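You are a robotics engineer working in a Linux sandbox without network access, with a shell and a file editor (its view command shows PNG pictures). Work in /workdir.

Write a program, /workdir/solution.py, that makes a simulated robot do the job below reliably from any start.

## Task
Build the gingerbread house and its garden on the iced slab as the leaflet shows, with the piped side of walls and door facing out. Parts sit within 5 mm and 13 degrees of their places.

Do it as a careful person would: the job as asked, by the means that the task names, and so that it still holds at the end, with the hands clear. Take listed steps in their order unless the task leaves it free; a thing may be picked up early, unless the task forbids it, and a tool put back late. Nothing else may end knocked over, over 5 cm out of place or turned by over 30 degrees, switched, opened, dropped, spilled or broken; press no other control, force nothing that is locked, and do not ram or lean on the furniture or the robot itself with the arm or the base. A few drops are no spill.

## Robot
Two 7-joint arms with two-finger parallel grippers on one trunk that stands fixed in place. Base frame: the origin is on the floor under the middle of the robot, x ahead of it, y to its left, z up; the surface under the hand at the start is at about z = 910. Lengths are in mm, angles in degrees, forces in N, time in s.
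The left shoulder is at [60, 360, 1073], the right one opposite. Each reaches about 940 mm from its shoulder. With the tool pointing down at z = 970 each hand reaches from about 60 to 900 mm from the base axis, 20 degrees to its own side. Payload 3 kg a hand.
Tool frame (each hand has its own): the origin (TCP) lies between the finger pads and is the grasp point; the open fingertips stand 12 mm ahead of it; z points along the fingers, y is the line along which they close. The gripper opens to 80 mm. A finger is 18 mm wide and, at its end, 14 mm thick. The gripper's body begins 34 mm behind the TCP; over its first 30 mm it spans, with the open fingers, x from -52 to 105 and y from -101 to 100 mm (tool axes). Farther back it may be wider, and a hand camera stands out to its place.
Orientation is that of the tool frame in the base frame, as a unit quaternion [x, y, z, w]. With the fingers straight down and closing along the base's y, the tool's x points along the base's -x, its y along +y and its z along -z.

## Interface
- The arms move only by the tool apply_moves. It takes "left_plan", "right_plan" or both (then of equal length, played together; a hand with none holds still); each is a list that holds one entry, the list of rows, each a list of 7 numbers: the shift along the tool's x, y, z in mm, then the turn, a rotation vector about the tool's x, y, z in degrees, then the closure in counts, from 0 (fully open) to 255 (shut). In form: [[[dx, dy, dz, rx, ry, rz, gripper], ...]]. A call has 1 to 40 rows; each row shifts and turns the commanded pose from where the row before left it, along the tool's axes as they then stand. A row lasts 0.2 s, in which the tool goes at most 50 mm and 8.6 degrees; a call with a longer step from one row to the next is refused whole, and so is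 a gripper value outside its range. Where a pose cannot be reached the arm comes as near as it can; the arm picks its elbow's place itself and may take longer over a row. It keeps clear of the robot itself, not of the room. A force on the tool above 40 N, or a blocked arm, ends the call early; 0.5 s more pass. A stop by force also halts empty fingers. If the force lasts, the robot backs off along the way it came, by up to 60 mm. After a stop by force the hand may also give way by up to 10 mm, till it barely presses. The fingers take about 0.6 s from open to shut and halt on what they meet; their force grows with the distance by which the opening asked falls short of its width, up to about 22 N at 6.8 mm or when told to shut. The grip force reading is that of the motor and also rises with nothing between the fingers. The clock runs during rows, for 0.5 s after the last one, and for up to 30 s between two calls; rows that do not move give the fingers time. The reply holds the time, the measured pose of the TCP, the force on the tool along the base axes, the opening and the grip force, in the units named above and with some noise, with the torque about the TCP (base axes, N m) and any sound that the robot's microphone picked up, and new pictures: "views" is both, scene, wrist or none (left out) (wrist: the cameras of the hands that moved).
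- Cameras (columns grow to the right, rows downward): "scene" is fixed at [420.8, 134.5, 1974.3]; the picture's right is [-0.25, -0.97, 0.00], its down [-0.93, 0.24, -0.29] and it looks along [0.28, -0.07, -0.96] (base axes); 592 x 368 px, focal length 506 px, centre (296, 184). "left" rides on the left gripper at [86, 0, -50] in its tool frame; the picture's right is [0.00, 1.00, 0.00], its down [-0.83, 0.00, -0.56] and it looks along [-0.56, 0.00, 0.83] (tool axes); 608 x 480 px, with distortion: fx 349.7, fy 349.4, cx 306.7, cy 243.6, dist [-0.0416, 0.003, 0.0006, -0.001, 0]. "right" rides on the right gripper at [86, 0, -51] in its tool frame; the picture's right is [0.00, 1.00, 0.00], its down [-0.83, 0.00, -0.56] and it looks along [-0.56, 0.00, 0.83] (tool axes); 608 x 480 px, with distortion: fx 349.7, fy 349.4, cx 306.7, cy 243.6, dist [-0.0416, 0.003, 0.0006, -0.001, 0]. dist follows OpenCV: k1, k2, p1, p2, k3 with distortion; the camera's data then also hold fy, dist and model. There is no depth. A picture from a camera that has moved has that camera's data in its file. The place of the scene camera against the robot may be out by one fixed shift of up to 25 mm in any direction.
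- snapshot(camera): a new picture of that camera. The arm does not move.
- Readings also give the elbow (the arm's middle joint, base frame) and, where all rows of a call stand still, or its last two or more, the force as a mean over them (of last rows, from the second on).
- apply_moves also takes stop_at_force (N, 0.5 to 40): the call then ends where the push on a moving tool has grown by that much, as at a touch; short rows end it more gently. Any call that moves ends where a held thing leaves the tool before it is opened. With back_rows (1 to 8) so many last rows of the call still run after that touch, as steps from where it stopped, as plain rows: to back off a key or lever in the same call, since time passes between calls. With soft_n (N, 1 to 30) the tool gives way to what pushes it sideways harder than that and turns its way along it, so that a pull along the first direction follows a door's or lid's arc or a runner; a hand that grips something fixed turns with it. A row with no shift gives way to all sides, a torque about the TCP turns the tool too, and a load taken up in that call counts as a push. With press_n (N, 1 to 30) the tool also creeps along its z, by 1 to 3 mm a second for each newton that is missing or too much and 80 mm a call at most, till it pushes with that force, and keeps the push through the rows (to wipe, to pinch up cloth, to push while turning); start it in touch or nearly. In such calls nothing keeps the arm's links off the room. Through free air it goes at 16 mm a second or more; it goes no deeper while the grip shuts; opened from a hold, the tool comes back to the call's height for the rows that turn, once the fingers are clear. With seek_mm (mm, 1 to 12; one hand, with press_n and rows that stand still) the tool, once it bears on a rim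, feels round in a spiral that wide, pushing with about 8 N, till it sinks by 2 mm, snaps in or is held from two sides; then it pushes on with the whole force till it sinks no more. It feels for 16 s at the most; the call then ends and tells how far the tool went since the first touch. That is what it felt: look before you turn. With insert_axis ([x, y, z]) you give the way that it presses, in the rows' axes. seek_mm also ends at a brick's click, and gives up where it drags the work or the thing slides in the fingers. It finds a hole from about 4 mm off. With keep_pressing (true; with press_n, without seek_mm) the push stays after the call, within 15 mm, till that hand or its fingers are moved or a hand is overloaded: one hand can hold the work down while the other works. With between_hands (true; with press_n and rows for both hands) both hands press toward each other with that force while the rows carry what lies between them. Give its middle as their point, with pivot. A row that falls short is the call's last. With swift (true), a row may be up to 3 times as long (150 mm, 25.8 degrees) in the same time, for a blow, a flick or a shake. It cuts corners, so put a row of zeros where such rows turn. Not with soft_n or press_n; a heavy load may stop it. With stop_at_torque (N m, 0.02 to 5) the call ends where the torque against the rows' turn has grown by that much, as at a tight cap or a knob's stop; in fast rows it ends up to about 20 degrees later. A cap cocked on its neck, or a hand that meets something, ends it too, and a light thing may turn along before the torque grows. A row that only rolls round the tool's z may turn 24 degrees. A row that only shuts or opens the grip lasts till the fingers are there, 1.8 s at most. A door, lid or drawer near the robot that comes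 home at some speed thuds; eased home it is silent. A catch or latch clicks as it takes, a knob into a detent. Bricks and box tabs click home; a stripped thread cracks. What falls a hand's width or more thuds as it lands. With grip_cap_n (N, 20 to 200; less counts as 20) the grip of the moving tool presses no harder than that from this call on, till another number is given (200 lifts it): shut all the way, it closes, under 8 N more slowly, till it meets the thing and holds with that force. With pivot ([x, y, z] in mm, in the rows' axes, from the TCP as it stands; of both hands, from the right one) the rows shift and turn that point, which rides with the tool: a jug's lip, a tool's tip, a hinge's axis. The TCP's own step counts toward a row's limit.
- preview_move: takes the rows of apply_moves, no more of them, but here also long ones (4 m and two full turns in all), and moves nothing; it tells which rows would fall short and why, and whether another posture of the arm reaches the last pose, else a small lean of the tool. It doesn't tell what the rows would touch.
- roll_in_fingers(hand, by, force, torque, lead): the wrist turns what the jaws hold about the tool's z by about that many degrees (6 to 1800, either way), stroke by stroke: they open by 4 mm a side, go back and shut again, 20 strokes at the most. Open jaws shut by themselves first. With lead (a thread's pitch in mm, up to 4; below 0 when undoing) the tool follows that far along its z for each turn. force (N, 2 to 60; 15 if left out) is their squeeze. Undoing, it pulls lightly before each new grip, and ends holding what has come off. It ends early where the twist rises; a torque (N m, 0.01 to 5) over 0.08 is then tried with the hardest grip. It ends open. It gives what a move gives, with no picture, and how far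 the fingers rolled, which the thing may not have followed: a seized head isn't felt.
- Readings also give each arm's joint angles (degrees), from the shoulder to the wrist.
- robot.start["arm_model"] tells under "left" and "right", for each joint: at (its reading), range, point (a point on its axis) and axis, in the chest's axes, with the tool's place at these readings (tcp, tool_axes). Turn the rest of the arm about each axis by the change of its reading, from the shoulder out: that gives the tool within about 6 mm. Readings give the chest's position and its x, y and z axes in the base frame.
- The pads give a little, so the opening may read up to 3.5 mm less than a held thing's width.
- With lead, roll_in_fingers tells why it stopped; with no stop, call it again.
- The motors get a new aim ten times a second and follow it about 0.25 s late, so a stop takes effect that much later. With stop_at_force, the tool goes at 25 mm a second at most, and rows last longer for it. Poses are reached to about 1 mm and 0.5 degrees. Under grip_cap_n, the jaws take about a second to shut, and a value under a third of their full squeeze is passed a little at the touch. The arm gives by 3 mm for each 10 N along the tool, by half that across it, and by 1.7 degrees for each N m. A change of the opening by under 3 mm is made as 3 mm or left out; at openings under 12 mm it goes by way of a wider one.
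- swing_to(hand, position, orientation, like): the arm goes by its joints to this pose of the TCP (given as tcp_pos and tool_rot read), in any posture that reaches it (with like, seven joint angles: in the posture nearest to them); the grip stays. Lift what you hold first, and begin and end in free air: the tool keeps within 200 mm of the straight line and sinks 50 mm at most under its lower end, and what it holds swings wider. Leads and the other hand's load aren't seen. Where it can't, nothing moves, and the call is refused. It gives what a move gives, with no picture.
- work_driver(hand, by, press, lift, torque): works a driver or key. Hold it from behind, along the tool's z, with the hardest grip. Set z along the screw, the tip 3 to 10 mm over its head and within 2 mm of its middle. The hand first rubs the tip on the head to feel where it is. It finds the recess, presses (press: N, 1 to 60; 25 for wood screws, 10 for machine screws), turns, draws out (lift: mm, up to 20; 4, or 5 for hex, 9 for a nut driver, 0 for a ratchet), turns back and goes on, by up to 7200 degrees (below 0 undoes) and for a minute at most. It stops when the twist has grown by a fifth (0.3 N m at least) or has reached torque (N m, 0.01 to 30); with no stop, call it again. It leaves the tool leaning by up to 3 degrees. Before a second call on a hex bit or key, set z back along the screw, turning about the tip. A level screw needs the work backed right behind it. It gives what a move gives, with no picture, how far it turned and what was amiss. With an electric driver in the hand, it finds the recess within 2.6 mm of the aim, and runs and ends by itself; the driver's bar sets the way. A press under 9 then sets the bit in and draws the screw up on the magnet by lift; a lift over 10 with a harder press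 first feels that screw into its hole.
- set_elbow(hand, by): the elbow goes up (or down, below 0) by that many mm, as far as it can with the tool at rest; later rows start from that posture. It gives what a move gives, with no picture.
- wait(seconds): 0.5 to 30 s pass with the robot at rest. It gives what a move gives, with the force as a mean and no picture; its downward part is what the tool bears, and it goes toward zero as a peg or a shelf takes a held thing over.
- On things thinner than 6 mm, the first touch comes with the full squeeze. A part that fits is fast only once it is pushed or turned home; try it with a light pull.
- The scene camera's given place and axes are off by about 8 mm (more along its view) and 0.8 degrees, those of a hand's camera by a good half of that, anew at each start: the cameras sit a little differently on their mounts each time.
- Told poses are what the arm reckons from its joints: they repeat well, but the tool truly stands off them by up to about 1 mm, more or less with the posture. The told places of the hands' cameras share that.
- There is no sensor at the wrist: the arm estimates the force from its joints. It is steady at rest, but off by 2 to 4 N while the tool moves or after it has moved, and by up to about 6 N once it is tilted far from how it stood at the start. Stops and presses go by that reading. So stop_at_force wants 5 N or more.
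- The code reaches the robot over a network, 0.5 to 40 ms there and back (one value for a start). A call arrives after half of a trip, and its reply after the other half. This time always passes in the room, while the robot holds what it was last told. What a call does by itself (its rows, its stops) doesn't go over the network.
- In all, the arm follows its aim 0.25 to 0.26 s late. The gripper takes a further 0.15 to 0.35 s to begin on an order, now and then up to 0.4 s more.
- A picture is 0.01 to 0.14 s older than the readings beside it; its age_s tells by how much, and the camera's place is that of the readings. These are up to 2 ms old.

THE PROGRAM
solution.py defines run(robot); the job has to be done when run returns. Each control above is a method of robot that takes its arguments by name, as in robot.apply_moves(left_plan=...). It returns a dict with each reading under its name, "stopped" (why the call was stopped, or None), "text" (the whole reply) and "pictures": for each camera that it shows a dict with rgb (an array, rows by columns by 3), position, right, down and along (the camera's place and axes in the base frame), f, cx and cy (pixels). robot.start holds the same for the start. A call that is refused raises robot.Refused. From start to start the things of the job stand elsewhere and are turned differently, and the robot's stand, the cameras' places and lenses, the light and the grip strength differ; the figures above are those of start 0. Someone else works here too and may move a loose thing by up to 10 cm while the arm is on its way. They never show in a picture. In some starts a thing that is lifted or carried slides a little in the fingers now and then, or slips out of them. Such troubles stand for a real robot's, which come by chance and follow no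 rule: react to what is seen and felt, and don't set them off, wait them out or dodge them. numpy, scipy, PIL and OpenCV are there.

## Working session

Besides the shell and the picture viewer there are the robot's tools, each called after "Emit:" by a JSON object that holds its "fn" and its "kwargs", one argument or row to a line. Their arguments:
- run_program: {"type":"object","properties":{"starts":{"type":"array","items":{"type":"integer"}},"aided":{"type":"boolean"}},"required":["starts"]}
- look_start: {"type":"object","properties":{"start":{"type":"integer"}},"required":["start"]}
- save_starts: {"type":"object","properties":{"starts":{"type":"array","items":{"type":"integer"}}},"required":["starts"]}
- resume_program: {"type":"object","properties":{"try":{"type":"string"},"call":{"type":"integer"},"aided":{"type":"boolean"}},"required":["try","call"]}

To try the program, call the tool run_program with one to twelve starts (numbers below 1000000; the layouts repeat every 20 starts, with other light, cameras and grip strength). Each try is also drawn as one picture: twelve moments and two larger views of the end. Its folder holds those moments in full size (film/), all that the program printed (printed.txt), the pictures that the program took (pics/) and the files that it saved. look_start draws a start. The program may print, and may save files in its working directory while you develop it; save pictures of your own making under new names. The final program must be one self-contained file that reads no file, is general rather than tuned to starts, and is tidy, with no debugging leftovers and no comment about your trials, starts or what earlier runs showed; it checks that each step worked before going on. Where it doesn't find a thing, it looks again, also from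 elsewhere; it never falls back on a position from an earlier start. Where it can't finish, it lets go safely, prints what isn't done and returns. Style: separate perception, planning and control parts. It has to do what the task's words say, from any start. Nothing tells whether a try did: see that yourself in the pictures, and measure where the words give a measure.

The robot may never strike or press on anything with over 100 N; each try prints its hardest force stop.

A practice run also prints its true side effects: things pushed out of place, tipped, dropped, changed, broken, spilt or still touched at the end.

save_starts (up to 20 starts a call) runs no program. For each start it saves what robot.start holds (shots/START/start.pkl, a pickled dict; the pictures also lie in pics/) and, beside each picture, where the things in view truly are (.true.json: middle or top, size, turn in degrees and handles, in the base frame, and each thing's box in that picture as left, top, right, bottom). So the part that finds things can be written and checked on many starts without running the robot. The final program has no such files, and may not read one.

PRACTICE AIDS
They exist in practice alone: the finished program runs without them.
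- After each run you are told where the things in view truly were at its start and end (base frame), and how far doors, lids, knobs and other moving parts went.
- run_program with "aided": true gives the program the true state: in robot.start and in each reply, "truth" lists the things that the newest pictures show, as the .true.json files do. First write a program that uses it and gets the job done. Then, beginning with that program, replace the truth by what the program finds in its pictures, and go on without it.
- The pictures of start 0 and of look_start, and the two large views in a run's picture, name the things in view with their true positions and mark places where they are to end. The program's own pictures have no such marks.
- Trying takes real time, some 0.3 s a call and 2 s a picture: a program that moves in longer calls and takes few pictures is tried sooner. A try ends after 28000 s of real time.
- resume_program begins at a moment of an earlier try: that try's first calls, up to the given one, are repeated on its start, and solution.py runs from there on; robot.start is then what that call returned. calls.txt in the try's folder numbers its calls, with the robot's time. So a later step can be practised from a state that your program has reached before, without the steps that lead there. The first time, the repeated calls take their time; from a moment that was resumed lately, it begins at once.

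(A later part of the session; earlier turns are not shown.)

```bash
cd /workdir; ls; wc -l src/*.py; cat w/build.sh; cat src/a_geometry.py src/b_kit.py
```

```text
pics
runs
shots
solution.py
src
src_ctx3
start0
w
  208 src/a_geometry.py
  240 src/b_kit.py
  331 src/c_vision.py
  346 src/d_planning.py
  182 src/e_control.py
  252 src/f_finding.py
  293 src/g_job.py
 1852 total
#!/bin/bash
cd /workdir
cat src/[a-y]_*.py > solution.py
for x in "$@"; do cat w/$x.py >> solution.py; done
python -c "import ast;ast.parse(open('solution.py').read())" && wc -l solution.py
"""Builds the gingerbread house and its garden on the iced slab, in the leaflet's order.

Both hand cameras are first calibrated on the slab's pattern of slots. The slab is drawn within
easy reach of both arms, every part is found, carried over its place, measured there by both
cameras, set in and checked, and at the end the slab is pushed back to where it stood.

Lengths are in mm, angles in degrees, and a pose is a 4 x 4 matrix in the base frame.
"""
import contextlib
import functools
import itertools
from dataclasses import dataclass

import cv2
import numpy as np
from scipy.spatial import ConvexHull
from scipy.spatial.transform import Rotation

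# --------------------------------------------------------------------------------------------
# Geometry
# --------------------------------------------------------------------------------------------

UP = np.array([0.0, 0.0, 1.0])
inverse = np.linalg.inv


def shift(x=0.0, y=0.0, z=0.0):
    pose = np.eye(4)
    pose[:3, 3] = x, y, z
    return pose


def twist(step):
    """The pose for a shift followed by a rotation vector, given as six numbers."""
    pose = shift(*step[:3])
    pose[:3, :3] = cv2.Rodrigues(np.radians(step[3:]))[0]
    return pose


def untwist(pose):
    return np.r_[pose[:3, 3], Rotation.from_matrix(pose[:3, :3]).as_rotvec(degrees=True)]


def turn(x=0.0, y=0.0, z=0.0):
    return twist([0.0, 0.0, 0.0, x, y, z])


def apply(pose, points):
    """Points moved by a pose, or by each pose of a stack."""
    origin = pose[:3, 3] if pose.ndim == 2 else pose[:, None, :3, 3]
    return np.asarray(points, float) @ np.swapaxes(pose[..., :3, :3], -1, -2) + origin


def placed_at(point, pose):
    """The orientation of a pose at another point."""
    moved = pose.copy()
    moved[:3, 3] = point
    return moved


def about(point, pose):
    """A turn carried out about a point."""
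    return shift(*point) @ pose @ shift(*-np.asarray(point))


def dot(a, b):
    return (a * b).sum(-1, keepdims=True)


def unit(vector):
    return vector / np.maximum(np.linalg.norm(vector, axis=-1, keepdims=True), 1e-9)


def angle_between(a, b):
    return np.degrees(np.arccos(np.clip(dot(unit(a), unit(b))[..., 0], -1, 1)))


def heading(vector):
    return np.degrees(np.arctan2(vector[1], vector[0]))


def aligning(a, b):
    """The least turn that takes the direction a to b."""
    return turn(*(unit(np.cross(a, b)) * angle_between(a, b)))


def box(x, y, z):
    return np.array(list(itertools.product(x, y, z)), float)


def plate(outline, thickness=7.0):
    """A convex outline in (y, z), thickened along x."""
    return np.array([(x, y, z) for x in (-thickness / 2, thickness / 2) for y, z in outline], float)


def lathe(profile, sides=16):
    """A convex profile in (radius, z), turned about z."""
    angles = np.arange(sides) * 2 * np.pi / sides
    return np.array([(r * np.cos(a), r * np.sin(a), z) for r, z in profile for a in angles])


def mirrored(pieces):
    """Coloured pieces together with their mirror images in y."""
    return pieces + [(colour, corners * [1, -1, 1]) for colour, corners in pieces]


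class Shape:
    """A rigid shape made of convex pieces, each given as (colour, corner points).

    Its edges may be rounded by a bevel.
    """

    def __init__(self, pieces, bevel=0.0):
        self.pieces, self.bevel = pieces, bevel
        self.colours = np.array([colour for colour, _ in pieces])
        self.hulls = [ConvexHull(corners) for _, corners in pieces]
        planes = [np.unique(hull.equations.round(5), axis=0) for hull in self.hulls]
        self.planes = np.array([np.resize(p, (max(map(len, planes)), 4)) for p in planes])
        self.piece_middles = np.array([corners.mean(0) for _, corners in pieces])
        self.piece_radii = np.array([np.linalg.norm(c - c.mean(0), axis=1).max() for _, c in pieces])
        self.bounds = np.array([(corners.min(0), corners.max(0)) for _, corners in pieces])
        self.corners = np.vstack([corners for _, corners in pieces])
        self.middle = (self.corners.min(0) + self.corners.max(0)) / 2
        self.radius = np.linalg.norm(self.corners - self.middle, axis=1).max()

    def distance(self, points):
        """A lower bound of each point's distance from the shape, negative inside it."""
        heights = points @ self.planes[..., :3].reshape(-1, 3).T + self.planes[..., 3].ravel()
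        return heights.reshape(len(points), *self.planes.shape[:2]).max(2).min(1)

    def edges(self):
        """Points along the exposed edges, their directions, both faces' normals and their colours."""
        rows = []
        for colour, hull in zip(self.colours, self.hulls):
            for face, others in enumerate(hull.neighbors):
                for corner, other in enumerate(others):
                    normals = hull.equations[[face, other], :3]
                    if other < face or normals[0] @ normals[1] > 0.9999:
                        continue
                    a, b = hull.points[np.delete(hull.simplices[face], corner)]
                    count = round(np.linalg.norm(b - a) / 2.5)
                    rows += [(a + (b - a) * (k + 0.5) / count, unit(b - a), normals, colour) for k in range(count)]
        columns = [np.array(column) for column in zip(*rows)]
        exposed = self.distance(columns[0]) > -0.01
        return [column[exposed] for column in columns]

    def cloud(self):
        """Points that cover the surface, for clearance checks."""
        spacing = 3.0 if self.radius < 100 else 7.0
        points = []
        for hull in self.hulls:
            for a, b, c in hull.points[hull.simplices]:
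                count = int(max(np.linalg.norm([b - a, c - a, c - b], axis=1)) / spacing) + 1
                u, v = np.triu_indices(count + 1)
                points.append(a + (u[:, None] * (b - a) + (count - v)[:, None] * (c - a)) / count)
        points = np.vstack(points)
        points = points[np.unique(np.round(points / spacing), axis=0, return_index=True)[1]]
        return np.vstack([self.corners, points[self.distance(points) > -0.5]])

    def hit(self, origin, rays):
        """Where unit rays from one origin first enter the shape: distance and piece."""
        towards = self.piece_middles - origin
        along = rays @ towards.T
        ray, piece = np.nonzero((towards ** 2).sum(1) - along ** 2 < self.piece_radii ** 2)
        planes = self.planes[piece]
        slope = np.einsum("nmk,nk->nm", planes[..., :3], rays[ray]) + 1e-12
        cross = -(planes[..., :3] @ origin + planes[..., 3]) / slope
        enter = np.where(slope < 0, cross, -np.inf).max(1)
        met = (enter > 25) & (enter < np.where(slope > 0, cross, np.inf).min(1))
        depth = np.full(along.shape, np.inf)
        depth[ray[met], piece[met]] = enter[met]
        return depth.min(1), depth.argmin(1)


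class Thing:
    """A shape at its believed pose, known by some of its colours. It moves with its carrier."""

    def __init__(self, name, shape, colours=(), pose=None):
        self.name, self.shape, self.colours = name, shape, colours
        self.carrier, self.local = None, pose

    @property
    def pose(self):
        return self.local if self.carrier is None else self.carrier.pose @ self.local

    @pose.setter
    def pose(self, pose):
        self.local = pose if self.carrier is None else inverse(self.carrier.pose) @ pose

    @property
    def middle(self):
        return apply(self.pose, self.shape.middle)

    @property
    def known(self):
        return self.local is not None

    def put_on(self, carrier):
        pose = self.pose
        self.carrier = carrier
        self.pose = pose

    def forget(self):
        self.carrier = self.local = None


# --------------------------------------------------------------------------------------------
# The kit. A flat part's frame lies in the middle of its foot, with the piped face towards -x.
# The slab's frame lies on the icing, in the middle of the house.
# --------------------------------------------------------------------------------------------

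TABLE = 910.0
SLAB_HEIGHT = 18.0
SLOT_DEPTH = 8.0
FINGERTIP = 12.0


def slot(x, y, size_x, size_y):
    return "dark", box((x - size_x / 2, x + size_x / 2), (y - size_y / 2, y + size_y / 2), (-1, 0))


def spot(x, y, radius):
    return "dark", lathe([(radius, -1), (radius, 0)], 16 if radius > 8 else 12) + [x, y, 0]


def square(half_width, heights):
    return box((-half_width, half_width), (-half_width, half_width), heights)


def window(y, z):
    return "piping", box((-4.1, -3), y, z)


def bead(colour, start, end, width=2.2):
    """A line piped on the face between two points in (y, z)."""
    aside = unit(np.subtract(end, start))[::-1] * [width / 2, -width / 2]
    return colour, plate([start - aside, start + aside, end + aside, end - aside], 1.0) - [3.6, 0, 0]


def on_both_faces(pieces):
    return pieces + [(colour, corners * [-1, 1, 1]) for colour, corners in pieces]


def arch(radius, steps):
    return [(radius * np.cos(a), 34 + radius * np.sin(a)) for a in np.linspace(0, np.pi, steps + 1)]


def tree(colour, top, joint):
    """A tree biscuit: two halves with a slit between them, joined between two heights."""
    tiers = [[(16, 0), (16, 10.6)], [(16, 10.6), (29.2, 12.2), (29, 13.8), (17.1, 35)],
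             [(17.1, 35), (23.1, 35.7), (22.6, 37.3), (12.1, 55.6)], [(12.1, 55.6), (16.4, 56.4), (16.3, 58), top]]
    halves = [(colour, plate(tier + [(4.25, tier[0][1]), (4.25, tier[-1][1])])) for tier in tiers]
    dashes = [bead("red", (7, 20.3), (23, 17.3)), bead("red", (7, 41.3), (18.3, 38.7)),
              bead("red", (6.8, 61.3), (12, 58.7))]
    return Shape(mirrored(halves + on_both_faces(dashes)) + [(colour, box((-3.5, 3.5), (-4.3, 4.3), joint))], 0.8)


def banded(colour, radius, length, band_colour, bands, width):
    """A rod along z with coloured bands round it."""
    rings = [(band_colour, lathe([(radius + 0.1, z - width / 2), (radius + 0.1, z + width / 2)], 12)) for z in bands]
    return Shape([(colour, lathe([(radius, 0), (radius, length)], 12))] + rings)


SLAB = Shape(
    [("white", box((-164.5, 79.5), (-130, 130), (-SLAB_HEIGHT, -0.02))),
     *[("black", box(x, y, (-SLAB_HEIGHT, -2))) for x, y in (
         ((-166.5, -164), (-132, 132)), ((79, 81.5), (-132, 132)), ((-164, 79), (-132, -129)), ((-164, 79), (129, 132)))],
     slot(42, 0, 8.5, 105.5), slot(-42, 0, 8.5, 105.5), slot(-53.5, 0, 8.5, 33.5), slot(10, -86, 23.5, 23.5),
     slot(-80, 94, 8.5, 33.5), slot(-80, 94, 33.5, 8.5)]
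    + mirrored([slot(0, 46, 84, 8.5), slot(-149, 74, 8.5, 61.5), spot(-149, 26, 5.75)])
    + [spot(-97, y, 11.9) for y in (-40, -75, -110)]
    + [spot(-67 - 15 * k, 4 if k % 2 else -4, 5.95) for k in range(7)])
GABLE = Shape(mirrored([
    ("brown", plate([(0, 0), (52, 0), (52, 58.3), (7.2, 93), (0, 85.6)])),
    ("brown", plate([(52, 46.3), (63, 56.7), (59, 65.4), (57.6, 65.7), (52, 58.3)])),
    window((25.4, 43), (23.4, 45))]), 0.9)
STAR = box((-4,), range(-6, 7, 2), range(60, 73, 2))
SIDE_WALL = Shape([("brown", box((-3.5, 3.5), (-37.3, 37.3), (0, 56)))]
                  + mirrored([window((7.3, 27), (21.3, 43))]), 0.9)
DOOR = Shape([("brown", plate([(16, 0), (-16, 0)] + arch(16, 8)))]
             + [bead("piping", *ends) for ends in itertools.pairwise([(12.2, 9), *arch(12.2, 6), (-12.2, 9)])], 0.9)
FENCE = Shape([("brown", box((-3.5, 3.5), (-30, 30), (0, 30)))]
              + [("brown", plate([(y - 6, 30), (y + 6, 30), (y, 38)])) for y in range(-24, 25, 12)]
              + on_both_faces([bead("piping", (y, 10.5), (y, 32)) for y in range(-24, 25, 12)]
                              + [bead("piping", (-27, 20), (27, 20))]), 0.5)
GREEN_TREE = tree("green", (7.5, 69), (0, 36.5))
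WHITE_TREE = tree("white", (4.3, 78), (37.5, 78))
CHIMNEY = Shape([("brown", square(11, (0, 102))), ("white", square(11.2, (102, 111)))]
                + [("piping", square(11.5, (z - 0.6, z + 0.6))) for z in range(20, 93, 12)], 1.2)
ROOF = Shape([("brown", box((-55, 55), (-25, 25), (0, 7))), ("pink", lathe([(8.8, 6), (8.8, 22), (7, 24)]))], 0.9)
STICK = banded("white", 5, 62, "red", np.arange(6) * 10 + 6, 5)
WAFER = banded("wood", 6.5, 112, "chocolate", np.arange(9) * 12 + 8, 3.6)
GUMDROPS = {colour: Shape([(colour, lathe([(10, 0), (11, 1), (10.4, 15), (7.2, 22)]))])
            for colour in ("red", "green", "yellow")}

RACK = Shape([("wood", box((-256, 30), (-192, 73), (-12, 0))), ("wood", box((-252, 26), (-188, 69), (0, 8)))])
BOARD = Shape([("wood", box((-113, 177), (-44, 225), (-12, 0))), ("wood", box((-15, 15), (110, 203), (0, 14))),
               ("wood", box((48, 168), (-7, 7), (0, 4.5)))]
              + mirrored([("wood", box((x - 4, x + 4), (7, 12.5), (0, 14))) for x in (72, 144)]))
BACKDROP = Shape([("white", np.vstack([box((110, 500), (-290, 290), (-SLAB_HEIGHT,)),
                                       box((270, 500), (-290, 290), (230,))]))])


@functools.lru_cache(maxsize=None)
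def hand_shape(gap):
    """The gripper, its camera and the wrist in the tool frame, at a given opening."""
    y = gap / 2
    fingers = mirrored([
        ("hand", box((-9, 9), (y, y + 14), (-6, 12))),
        ("hand", np.vstack([box((-9, 9), (y, y + 14), (-6,)), box((-10.5, 10.5), (y + 8, y + 26), (-24, -36))]))])
    camera = [(x, y, z) for x, z in ((70, -70), (82, -87), (107, -70), (95, -52)) for y in (-19, 19)]
    return Shape(fingers + [("hand", corners) for corners in (
        np.vstack([box((-18, 18), (-98, 98), (-34,)), box((-23, 23), (-102, 102), (-45, -110))]),
        box((-52, -20), (-19, 19), (-46, -88)),
        np.array(camera, float),
        np.vstack([box((20,), (-7, 7), (-92, -104)), box((80,), (-7, 7), (-70, -82))]),
        lathe([(48, -100), (48, -260)], 8))])


@dataclass(frozen=True, eq=False)
class Grip:
    """A way to hold a part: the tool's pose in the part's frame."""
    pose: np.ndarray
    width: float
    cost: float


@dataclass(frozen=True, eq=False)
class Kind:
    """What is known of a sort of part: its looks, its symmetries, how it is held and how it may lie."""
    shape: Shape
    colours: tuple
    symmetries: np.ndarray
    grips: list
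    rests: list

    @property
    def round(self):
        return len(self.symmetries) > 12

    @property
    def two_faced(self):
        """Whether it looks alike from opposite sides, however it lies."""
        return len(self.symmetries) in (2, 48)


def pinches(closing, width, points, tilts, backs=(0,), cost=0.0, towards=-UP):
    """Grips at points, coming from a direction tilted about the closing line, the TCP a little back."""
    grips = []
    for (rank, point), tilt, back, flip in itertools.product(enumerate(points), tilts, backs, (1, -1)):
        y, z = flip * np.asarray(closing, float), apply(turn(*np.multiply(closing, tilt)), towards)
        pose = shift(*(point - back * z))
        pose[:3, :3] = np.c_[np.cross(y, z), y, z]
        grips.append(Grip(pose, width, cost + 0.3 * rank + (tilt / 35) ** 2 + back / 5))
    return grips


def spins(count):
    return np.array([turn(z=360 * k / count) for k in range(count)])


def rod_symmetries(length):
    return np.concatenate([spins(24), spins(24) @ about((0, 0, length / 2), turn(y=180))])


def by_faces(points):
    return pinches((1, 0, 0), 7, points, range(-45, 46, 15))


def by_edges(width, points):
    return pinches((0, 1, 0), width, points, (-15, 15, *range(-60, 61, 10)), cost=1.0)


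FLAT_RESTS = [turn(), turn(y=90), turn(y=-90)]
GABLES = Kind(GABLE, ("brown", "piping"), spins(1), by_faces([(0, 0, 72), (0, 0, 78)]), FLAT_RESTS)
SIDE_WALLS = Kind(SIDE_WALL, ("brown", "piping"), spins(1), by_faces([(0, 0, 43), (0, 0, 48)]), FLAT_RESTS)
DOORS = Kind(DOOR, ("brown", "piping"), spins(1),
             by_edges(32, [(x, 0, z) for x in (-2, -4, -6, -7.5) for z in (27, 31)]), FLAT_RESTS)
FENCES = Kind(FENCE, ("brown", "piping"), spins(2),
              by_faces([(0, 0, 27)]) + by_edges(60, [(0, 0, 24), (0, 0, 28)]), FLAT_RESTS[:2])
GREEN_TREES = Kind(GREEN_TREE, ("green", "red"), spins(2), by_faces([(0, 0, 54), (0, 0, 60)]), FLAT_RESTS[:2])
WHITE_TREES = Kind(WHITE_TREE, ("white", "red"), spins(2), by_faces([(0, 16, 54), (0, 16, 59), (0, 0, 68)]),
                   FLAT_RESTS[:2])
CHIMNEYS = Kind(CHIMNEY, ("brown", "piping"), spins(4),
                pinches((0, 1, 0), 22, [(0, 0, 92), (0, 0, 100)], range(0, 61, 15)), [turn(), turn(y=90)])
ROOFS = Kind(ROOF, ("brown", "pink"), spins(2),
             [grip for spin in spins(12)[:6] for grip in
              pinches(spin[:3, 1], 17.6, [(0, 0, 17)], (0, -15, 15, -28, 28, -38, 38, -48, 48), backs=(4, 7, 9.5))], [turn()])
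STICKS = Kind(STICK, ("red",), rod_symmetries(62), pinches((0, 1, 0), 10, [(0, 0, 49), (0, 0, 55)], range(0, 61, 15)),
              [turn(), turn(y=90)])
WAFERS = Kind(WAFER, ("chocolate", "wood"), rod_symmetries(112),
              pinches((0, 1, 0), 13, [(0, 0, z) for z in (56, 44, 68, 32, 80)], range(0, 46, 15), backs=(7.5, 9),
                      towards=(1, 0, 0)), [turn(y=90)])
GUMDROP_KINDS = {colour: Kind(shape, (colour,), spins(24),
                              pinches((0, 1, 0), 21, [(0, 0, 9)], range(0, 81, 10), backs=(7, 9)),
                              [turn(), turn(y=90), turn(y=180)]) for colour, shape in GUMDROPS.items()}


class Part(Thing):
    """A part of the kit: where the kit holds it, where it belongs on the slab and how it gets there.

    On its way in it is lined up at each of the stages, given as offsets from its seat.
    """

    def __init__(self, name, kind, tray, home, seat, stages=((0, 0, SLOT_DEPTH + 3),)):
        super().__init__(name, kind.shape, kind.colours)
        self.kind, self.tray, self.home = kind, tray, home
        self.seat, self.stages = shift(z=-SLOT_DEPTH) @ seat, np.array(stages, float)


class World:
    """Everything on the table, with the parts in the order of the leaflet's steps."""

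    def __init__(self):
        self.slab = Thing("slab", SLAB, ("dark",))
        self.backdrop = Thing("leaflet", BACKDROP)
        self.rack = rack = Thing("rack", RACK, ("wood",))
        self.board = board = Thing("board", BOARD, ("wood",))
        between_gables, over_tree = ((0, 0, 70), (0, 0, 11)), ((0, 0, 73), (0, 0, 11))
        self.parts = [
            Part("plain gable", GABLES, rack, shift(), shift(42) @ turn(z=180)),
            Part("star gable", GABLES, rack, shift(-45), shift(-42)),
            Part("left side wall", SIDE_WALLS, rack, shift(-90), shift(0, 46) @ turn(z=-90), between_gables),
            Part("right side wall", SIDE_WALLS, rack, shift(-135), shift(0, -46) @ turn(z=90), between_gables),
            Part("chimney", CHIMNEYS, board, shift(), shift(10, -86)),
            Part("door", DOORS, rack, shift(-150, -135), shift(-53.5), ((-10, 0, 13), (0, 0, 11))),
            Part("right roof panel", ROOFS, board, shift(108, 90, 10), shift(0, -32.2, 73.6) @ turn(x=37.6), ((0, 0, 14),)),
            Part("left roof panel", ROOFS, board, shift(108, 175, 10), shift(0, 32.2, 73.6) @ turn(x=-37.6), ((0, 0, 14),)),
            Part("wafer roll", WAFERS, board, None, shift(-56, 0, 94.8) @ turn(y=90), ((0, 0, 14),)),
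            Part("green tree", GREEN_TREES, rack, shift(0, -135), shift(-80, 94)),
            Part("white tree", WHITE_TREES, rack, shift(-75, -135), shift(-80, 94) @ turn(z=90), over_tree),
            *[Part(f"{colour} gumdrop", GUMDROP_KINDS[colour], board, None, shift(-97, y))
              for colour, y in (("red", -40), ("green", -75), ("yellow", -110))],
            Part("right fence", FENCES, rack, shift(-225), shift(-149, -74)),
            Part("left fence", FENCES, rack, shift(-180), shift(-149, 74)),
            Part("left stick", STICKS, board, shift(0, 180), shift(-149, 26)),
            Part("right stick", STICKS, board, shift(0, 130), shift(-149, -26))]

    def scene(self, *left_out):
        things = [self.slab, self.rack, self.board, *self.parts]
        return [thing for thing in things if thing.known and thing not in left_out]

    def load(self, carrier):
        return [part for part in self.parts if part.carrier is carrier]
```

```bash
cd /workdir; cat src/e_control.py
```

```text
# --------------------------------------------------------------------------------------------
# Control: the arms
# --------------------------------------------------------------------------------------------

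STANDOFF = 60.0
HOVER = 20.0


class Setback(Exception):
    """A step did not work; the message says what was seen or felt."""


def paced(path, speed):
    """The poses, one for each row, that follow a path at up to speed mm a row, gently at both ends."""
    marks = np.r_[0, np.cumsum([stride(a, b) for a, b in itertools.pairwise(path)])]
    poses, done = [], 0.0
    while done < marks[-1] - 0.01:
        done = min(done + min(speed, 7 + 0.7 * done, 4 + 0.4 * (marks[-1] - done)), marks[-1])
        k = np.searchsorted(marks, done)
        poses.append(blend(path[k - 1], path[k], (done - marks[k - 1]) / (marks[k] - marks[k - 1])))
    return poses


class Arm:
    """One arm with its hand and camera."""

    def __init__(self, rig, side):
        self.rig, self.side, self.camera, self.closure = rig, side, Camera(), 0
        start = rig.robot.start
        self.shoulder = np.add(start["chest position"], start["arm_model"][side]["point"][0])
        self.rest = shift(470, self.shoulder[1], TABLE + 260) @ DOWN
        self.hand = Thing("hand", hand_shape(80))
        self.read(start)

    @property
    def pose(self):
        return self.hand.pose

    @property
    def posture(self):
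        return Posture(self.shoulder, self.pose)

    def read(self, reply):
        self.gap, self.force = reply[f"{self.side}_finger_gap"], np.array(reply[f"{self.side}_wrist_force"])
        self.joints = np.array(reply[f"{self.side}_joint angles"])
        pose = shift(*reply[f"{self.side}_tcp_pos"])
        pose[:3, :3] = Rotation.from_quat(reply[f"{self.side}_tool_rot"]).as_matrix()
        self.hand.pose, self.hand.shape = pose, hand_shape(round(self.gap))

    def play(self, poses, **options):
        """Plays one row for each pose, counted from where the tool is. Returns why it stopped early, or None."""
        stopped, last = None, self.pose
        while poses and not stopped:
            chunk, poses = poses[:40], poses[40:]
            rows = [[*map(float, untwist(inverse(a) @ b)), self.closure] for a, b in itertools.pairwise([last, *chunk])]
            reply, last = self.rig.call("apply_moves", **{f"{self.side}_plan": [rows]}, **options), chunk[-1]
            stopped = reply["stopped"] or ("out of reach" if "out of reach" in reply["text"] else None)
        return stopped

    def follow(self, path, speed):
        """Follows a path through free air to its end."""
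        stopped = self.play(paced([self.pose, *path], speed) + [path[-1]])
        if not stopped and stride(self.pose, path[-1]) > 5:
            stopped = self.play(paced([self.pose, path[-1]], speed) + [path[-1]])
        if stopped or stride(self.pose, path[-1]) > 8:
            raise Setback(f"the {self.side} arm did not arrive ({stopped or 'it fell short'})")

    def feel_way(self, pose, speed=3.0, force=8.0):
        """Goes slowly straight to a pose, unless it meets something. Returns how far it stays short."""
        self.play(paced([self.pose, pose], speed) + [pose], stop_at_force=force)
        return np.linalg.norm((pose - self.pose)[:3, 3])

    def settle(self, pose, point, tolerance=0.25):
        """Takes a pose so exactly that a point in the tool frame is within tolerance, sideways."""
        self.follow([pose], 6)
        for _ in range(4):
            error = apply(pose, point) - apply(self.pose, point)
            if np.linalg.norm(error[:2]) < tolerance:
                break
            self.follow([shift(*0.8 * error[:2]) @ self.pose], 6)

    def back_off(self):
        """Draws the fingers straight back from what lies between them."""
        self.follow([self.pose @ shift(z=-STANDOFF)], 10)

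    def press(self, pose, force=17.0):
        """Goes down towards a pose till the fingertips touch, and then bears on what they touch."""
        self.feel_way(pose, 3, 6)
        for _ in range(8):
            if self.force[2] > force:
                return
            self.play([shift(z=-np.clip((force - self.force[2]) / 3, 1, 3)) @ self.pose] * 3)
        raise Setback("the fingertips find nothing to bear on")

    def set_opening(self, gap):
        """Opens the fingers to a width, or with 0 shuts them on what lies between them."""
        self.closure = round(255 * (1 - gap / 80))
        self.play([self.pose] * 3)


class Rig:
    """Both arms, kept out of each other's way."""

    def __init__(self, robot, world):
        self.robot, self.world = robot, world
        self.arms = self.left, self.right = Arm(self, "left"), Arm(self, "right")
        self.lowest = TABLE + 150

    def call(self, control, **arguments):
        """Uses one of the robot's controls and takes in the readings."""
        try:
            reply = getattr(self.robot, control)(**arguments)
        except self.robot.Refused as refusal:
            raise Setback(f"the robot refused: {refusal}") from refusal
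        for arm in self.arms:
            arm.read(reply)
        return reply

    def other(self, arm):
        return self.right if arm is self.left else self.left

    def idle_arms(self):
        return [arm for arm in self.arms if not self.world.load(arm.hand)]

    def nearer_arm(self, point):
        return min(self.idle_arms(), key=lambda arm: np.linalg.norm(point - arm.shoulder))

    def heights(self, margin):
        world = self.world
        things = [thing for thing in [*world.scene(), world.backdrop]
                  if thing.known and thing.carrier not in (self.left.hand, self.right.hand)]
        return HeightMap(things, margin, self.lowest)

    def path_to(self, arm, target):
        load = [apply(part.local, part.shape.cloud) for part in self.world.load(arm.hand)]
        points = np.vstack([hand_points(min(arm.gap, 80)), *load])
        return route(arm.shoulder, arm.pose, target, points, self.heights(14 if load else 22))

    def travel(self, arm, target):
        """Takes the hand, and what it holds, over everything to a pose; an idle arm in its way gives way."""
        if stride(arm.pose, target) < 1:
            return
        path = self.path_to(arm, target)
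        if target is not arm.rest:
            self.make_way(arm, path)
        arm.follow(path, 24 if self.world.load(arm.hand) else 40)

    def make_way(self, arm, poses):
        other = self.other(arm)
        if other in self.idle_arms() and Posture(arm.shoulder, poses).room_from(other.posture).min() < 25:
            self.withdraw(other)

    def withdraw(self, arm):
        self.travel(arm, arm.rest)

    def shot(self, arm, picture=None):
        """A new picture of an arm's camera, or a given one, with the hands as they stand."""
        picture = picture or self.robot.snapshot(camera=arm.side)["pictures"][arm.side]
        return Shot(picture, arm.camera, [Thing("hand", each.hand.shape, pose=each.pose) for each in self.arms])

    def viewpoints(self, arm, point, distances, avoided=None):
        """Where an arm can look at a point from, clear of the given poses of the other arm."""
        other = self.other(arm)
        if avoided is None:
            avoided = other.rest if other in self.idle_arms() else other.pose
        views = Viewpoints(arm.shoulder, point, distances, self.heights(22), Posture(other.shoulder, avoided))
        if not len(views.poses):
            raise Setback(f"the {arm.side} camera cannot get a view")
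        return views

    def look_from(self, arm, pose):
        self.travel(arm, pose)
        if arm.closure:
            arm.set_opening(80)
        return self.shot(arm)

    def look_at(self, arm, point, distance, azimuth, depression):
        """A picture of a point from about the given side, counted from the way that the arm points."""
        views = self.viewpoints(arm, point, (distance, 1.25 * distance))
        return self.look_from(arm, views.nearest(heading(point - arm.shoulder) + azimuth, depression))
```

```bash
cd /workdir; cat src/g_job.py
```

```text
# --------------------------------------------------------------------------------------------
# Control: taking, carrying and setting in parts, and sliding the slab and the rack
# --------------------------------------------------------------------------------------------


def persist(what, attempts, step, *arguments):
    """Does a step, again after each setback. Returns whether it worked in the end."""
    for _ in range(attempts):
        try:
            step(*arguments)
            return True
        except Setback as setback:
            print(f"Setback ({what}): {setback}.")
    return False


class Carry:
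    """One part on its way in one hand, as a planned transfer has it."""

    def __init__(self, finder, part, transfer):
        self.finder, self.rig, self.world, self.part = finder, finder.rig, finder.world, part
        self.arm, self.grip, self.source, self.target = transfer.arm, transfer.grip, transfer.pick, transfer.put

    @property
    def gripping(self):
        return self.arm.closure == 255 and -4.5 < self.arm.gap - self.grip.width < 2.5

    def still_held(self):
        """Whether the part is still in the fingers; if it has slipped out, it is taken to lie below them."""
        part = self.part
        if part.carrier is self.arm.hand:
            self.arm.play([self.arm.pose] * 3)
            if not self.gripping:
                part.put_on(None)
                part.pose = shift(z=TABLE + 20 - part.middle[2]) @ part.pose
        return part.carrier is self.arm.hand

    def pick(self, shots):
        """Takes the part, which the pictures show, and lifts it clear."""
        part, arm, hold = self.part, self.arm, self.source
        on_part = inverse(part.pose) @ hold.tool
        self.rig.make_way(arm, hold.tool)
        self.finder.confirm(part, shots, self.rig.look_from(arm, hold.tool @ shift(z=-STANDOFF)))
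        hold.tool = part.pose @ on_part
        hold.part = hold.tool @ inverse(self.grip.pose)
        arm.set_opening(hold.gap)
        arm.follow([hold.tool @ shift(z=-35)], 12)
        if arm.feel_way(hold.tool, 5) > 3:
            arm.back_off()
            raise Setback("the fingers met something on their way to it")
        arm.set_opening(0)
        if not self.gripping:
            gap = arm.gap
            self.let_go(hold.gap)
            raise Setback(f"the fingers closed to {gap:.0f} mm, which is not its width")
        part.carrier, part.local = arm.hand, inverse(self.grip.pose)
        arm.follow([shift(z=HOVER) @ hold.tool], 5)

    def let_go(self, gap):
        self.arm.set_opening(gap)
        if self.part.carrier is self.arm.hand:
            self.part.put_on(None)
        self.arm.back_off()

    def set_down(self, hold):
        """Lowers the part to a pose, or till it meets something, and lets go."""
        tool = hold.part @ inverse(self.part.local)
        self.rig.travel(self.arm, shift(z=HOVER) @ tool)
        self.arm.feel_way(tool, 4)
        self.let_go(hold.gap)

    def put_back(self):
        if self.still_held():
            self.set_down(self.source)


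class Insertion(Carry):
    """A carry to a part's seat, guided by the holder's camera and the other hand's."""

    def __init__(self, finder, part, transfer):
        super().__init__(finder, part, transfer)
        self.watcher = self.rig.other(self.arm)
        self.goal = inverse(self.world.slab.pose) @ self.target.part

    def tool_for(self, offset):
        """The tool's pose that holds the part at an offset from its goal on the slab."""
        return self.world.slab.pose @ shift(*offset) @ self.goal @ inverse(self.part.local)

    def measure(self, doubt=1.0):
        self.finder.measure(self.part, self.grip, self.arm, self.watcher, doubt)

    def post_watcher(self, hover):
        """Takes the other arm to where its camera best sees the part go in, and checks the slab from there."""
        rig, part = self.rig, self.part
        for _ in range(3):
            tool = self.tool_for(part.stages[-1])
            coming = Thing(part.name, part.shape, part.colours, tool @ part.local)
            path = np.concatenate([rig.path_to(self.arm, self.tool_for(hover))[::-3], [tool]])
            views = rig.viewpoints(self.watcher, coming.middle, (230, 280, 340), path)
            others = [*self.world.scene(part), Thing("hand", self.arm.hand.shape, pose=tool)]
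            view = views.best_for(coming, others, [(tool @ CAMERA_IN_TOOL)[:3, 3]], self.watcher.pose)
            if self.finder.follow_slab([rig.look_from(self.watcher, view)]) < 10:
                return
        raise Setback("the slab does not stay in one place")

    def line_up(self, offset):
        """Brings the part exactly to an offset from its goal, as both cameras see it."""
        around = Surroundings(self.world.scene(self.part), self.part.middle, self.world.backdrop)
        for _ in range(4):
            if around.room(self.tool_for((0, 0, 0)), self.target.gap) < 0:
                raise Setback("it has slid so far in the fingers that the hand has no room")
            tool = self.tool_for(offset)
            self.arm.settle(tool, self.part.local[:3, 3])
            self.measure()
            if stride(tool, self.tool_for(offset)) < 2.5:
                self.arm.settle(self.tool_for(offset), self.part.local[:3, 3])
                return
        raise Setback("it does not hold still in the fingers")

    def lower(self):
        """Takes the part over its seat and down into it."""
        part, arm = self.part, self.arm
        if not self.still_held():
            return
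        hover = part.stages[0] + HOVER * UP
        self.post_watcher(hover)
        self.rig.travel(arm, self.tool_for(hover))
        self.measure(3.0)
        for stage, onward in itertools.pairwise([*part.stages, np.zeros(3)]):
            self.line_up(stage)
            if arm.feel_way(self.tool_for(onward)) > 3:
                break
        self.measure()
        distance, angle = misfit(part, self.world.slab.pose @ self.goal)
        if distance > 3 or angle > 6:
            arm.follow([shift(z=HOVER) @ arm.pose], 5)
            raise Setback(f"it stopped {distance:.0f} mm and {angle:.0f} degrees from its place")

    def set_in(self):
        part = self.part
        lowered = persist(f"lowering the {part.name}", 2, self.lower)
        if not self.still_held():
            raise Setback("it slipped out of the fingers")
        if not lowered:
            raise Setback("it does not go in as it is held")
        self.let_go(self.target.gap)
        part.pose = self.world.slab.pose @ part.seat
        if not self.finder.in_place(part, [self.rig.shot(self.watcher), self.rig.look_from(self.arm, self.arm.pose)]):
            raise Setback("it is not seen in its place after it was let go")


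class Slider:
    """Slides the slab or the rack over the table with the left hand, and keeps count of how far."""

    def __init__(self, finder, tray):
        self.finder, self.rig, self.world, self.tray = finder, finder.rig, finder.world, tray
        self.arm, self.moved = self.rig.left, np.zeros(3)

    def relocate(self, move):
        """Finds the tray again after it was meant to slide by a move."""
        tray, before = self.tray, self.tray.middle
        tray.pose = shift(*move) @ tray.pose
        self.finder.refind(tray, self.arm)
        self.moved += tray.middle - before

    def draw_near(self, farthest, reach, handle):
        """Draws the tray, under two fingertips on a handle point, till its farthest point is within reach."""
        tray, arm = self.tray, self.arm
        for _ in range(3):
            others = [thing for thing in self.world.scene(tray) if thing.carrier is not tray]
            move = plan_draw(tray, arm.shoulder, farthest, reach, others)
            if np.linalg.norm(move) < 15:
                return
            tool = tray.pose @ shift(*handle) @ DOWN @ shift(z=-FINGERTIP)
            self.rig.make_way(arm, shift(*move) @ tool)
            self.rig.look_from(arm, shift(z=HOVER) @ tool)
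            arm.press(shift(z=-4) @ tool)
            arm.play(paced([arm.pose, shift(*move + 6 * unit(move)) @ arm.pose], 6))
            arm.play(paced([arm.pose, shift(z=HOVER + 10) @ arm.pose], 10))
            self.relocate(move)

    def push_back(self):
        """Pushes the slab by its front edge to near where it stood."""
        slab, arm = self.tray, self.arm
        for _ in range(3):
            if np.linalg.norm(self.moved) < 35:
                return
            move = 20 * unit(self.moved) - self.moved
            tool = slab.pose @ shift(-166.5, 0, -12) @ turn(y=160) @ shift(9, 0, -FINGERTIP)
            ahead = slab.pose[:3, 0]
            self.rig.look_from(arm, shift(*-15 * ahead) @ tool)
            arm.play(paced([arm.pose, tool, shift(*move) @ tool], 4), stop_at_force=25)
            arm.play(paced([arm.pose, shift(*-20 * ahead) @ arm.pose], 6))
            self.relocate(move)
        raise Setback("it does not slide")


# --------------------------------------------------------------------------------------------
# The job
# --------------------------------------------------------------------------------------------


class Builder:
    """Carries out the leaflet's steps in their order, and tries again where one does not work."""

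    def __init__(self, robot):
        self.world = World()
        self.rig = Rig(robot, self.world)
        self.finder = Finder(self.rig)

    def steps(self):
        world = self.world
        slab, rack = Slider(self.finder, world.slab), Slider(self.finder, world.rack)
        return [("look round", self.finder.survey),
                *[(f"ready the {part.name}", self.ready, part) for part in world.parts if part.home is None],
                ("draw the slab near", slab.draw_near, (42, 0, 0), 765, (-128, 0, 0)),
                ("draw the rack near", rack.draw_near, (0, 0, 0), 780, (-215, -135, 8)),
                *[(f"set in the {part.name}", self.install, part) for part in world.parts],
                ("check all parts", self.review),
                ("push the slab back", slab.push_back)]

    def build(self):
        steps = self.steps()
        while steps and persist(steps[0][0], 6, *steps[0][1:]):
            steps.pop(0)
        for arm in self.rig.arms:
            persist(f"take the {arm.side} hand away", 3, self.rig.withdraw, arm)
        print("Not done: " + "; ".join(step[0] for step in steps) + "." if steps else "The house and its garden stand.")

    @contextlib.contextmanager
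    def holding(self, carry, shots):
        """Picks a part up, and puts it back if it is still in the hand afterwards."""
        try:
            carry.pick(shots)
            yield
        finally:
            persist(f"put the {carry.part.name} back", 3, carry.put_back)

    def plan(self, part, goals):
        return plan_transfer(self.rig.arms, part, *goals, self.world)

    def park(self, part, shots):
        """Sets a part down on a free spot of the board."""
        transfer = self.plan(part, parking_goals(part, self.world))
        if transfer is None:
            raise Setback("no hand can take it as it lies")
        carry = Carry(self.finder, part, transfer)
        with self.holding(carry, shots):
            carry.set_down(carry.target)

    def ready(self, part):
        """Sees to it that a loose part is out of the slab's way and, if it is a gumdrop, on its foot."""
        for _ in range(3):
            shots = self.finder.locate(part)
            corners = apply(inverse(self.world.slab.pose) @ part.pose, part.shape.corners)[:, :2]
            in_the_way = ((corners > (-330, -170)) & (corners < (120, 170))).all(1).any()
            if not in_the_way and (part.kind is WAFERS or part.pose[2, 2] > 0.9):
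                return
            self.park(part, shots)
        raise Setback("it does not come to rest as wanted")

    def install(self, part):
        """Brings a part to its seat from wherever it is, by way of the board if it has to be turned over."""
        slab = self.world.slab
        for _ in range(3):
            shots = self.finder.locate(part)
            if seated(part, slab):
                part.put_on(slab)
                return
            transfer = self.plan(part, seat_goals(part, slab))
            if transfer:
                insertion = Insertion(self.finder, part, transfer)
                with self.holding(insertion, shots):
                    insertion.set_in()
                return
            self.park(part, shots)
        raise Setback("no hand can take it to its place")

    def review(self):
        """Looks at the finished work from all round, and sets in again what is out of place."""
        slab = self.world.slab
        shots = [self.rig.look_at(arm, slab.middle + 20 * UP, 280, *side)
                 for arm in self.rig.arms for side in ((-50, 50), (0, 45), (50, 50))]
        self.finder.follow_slab(shots)
        for part in self.world.parts:
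            if not self.finder.in_place(part, shots):
                self.install(part)


def run(robot):
    Builder(robot).build()
```

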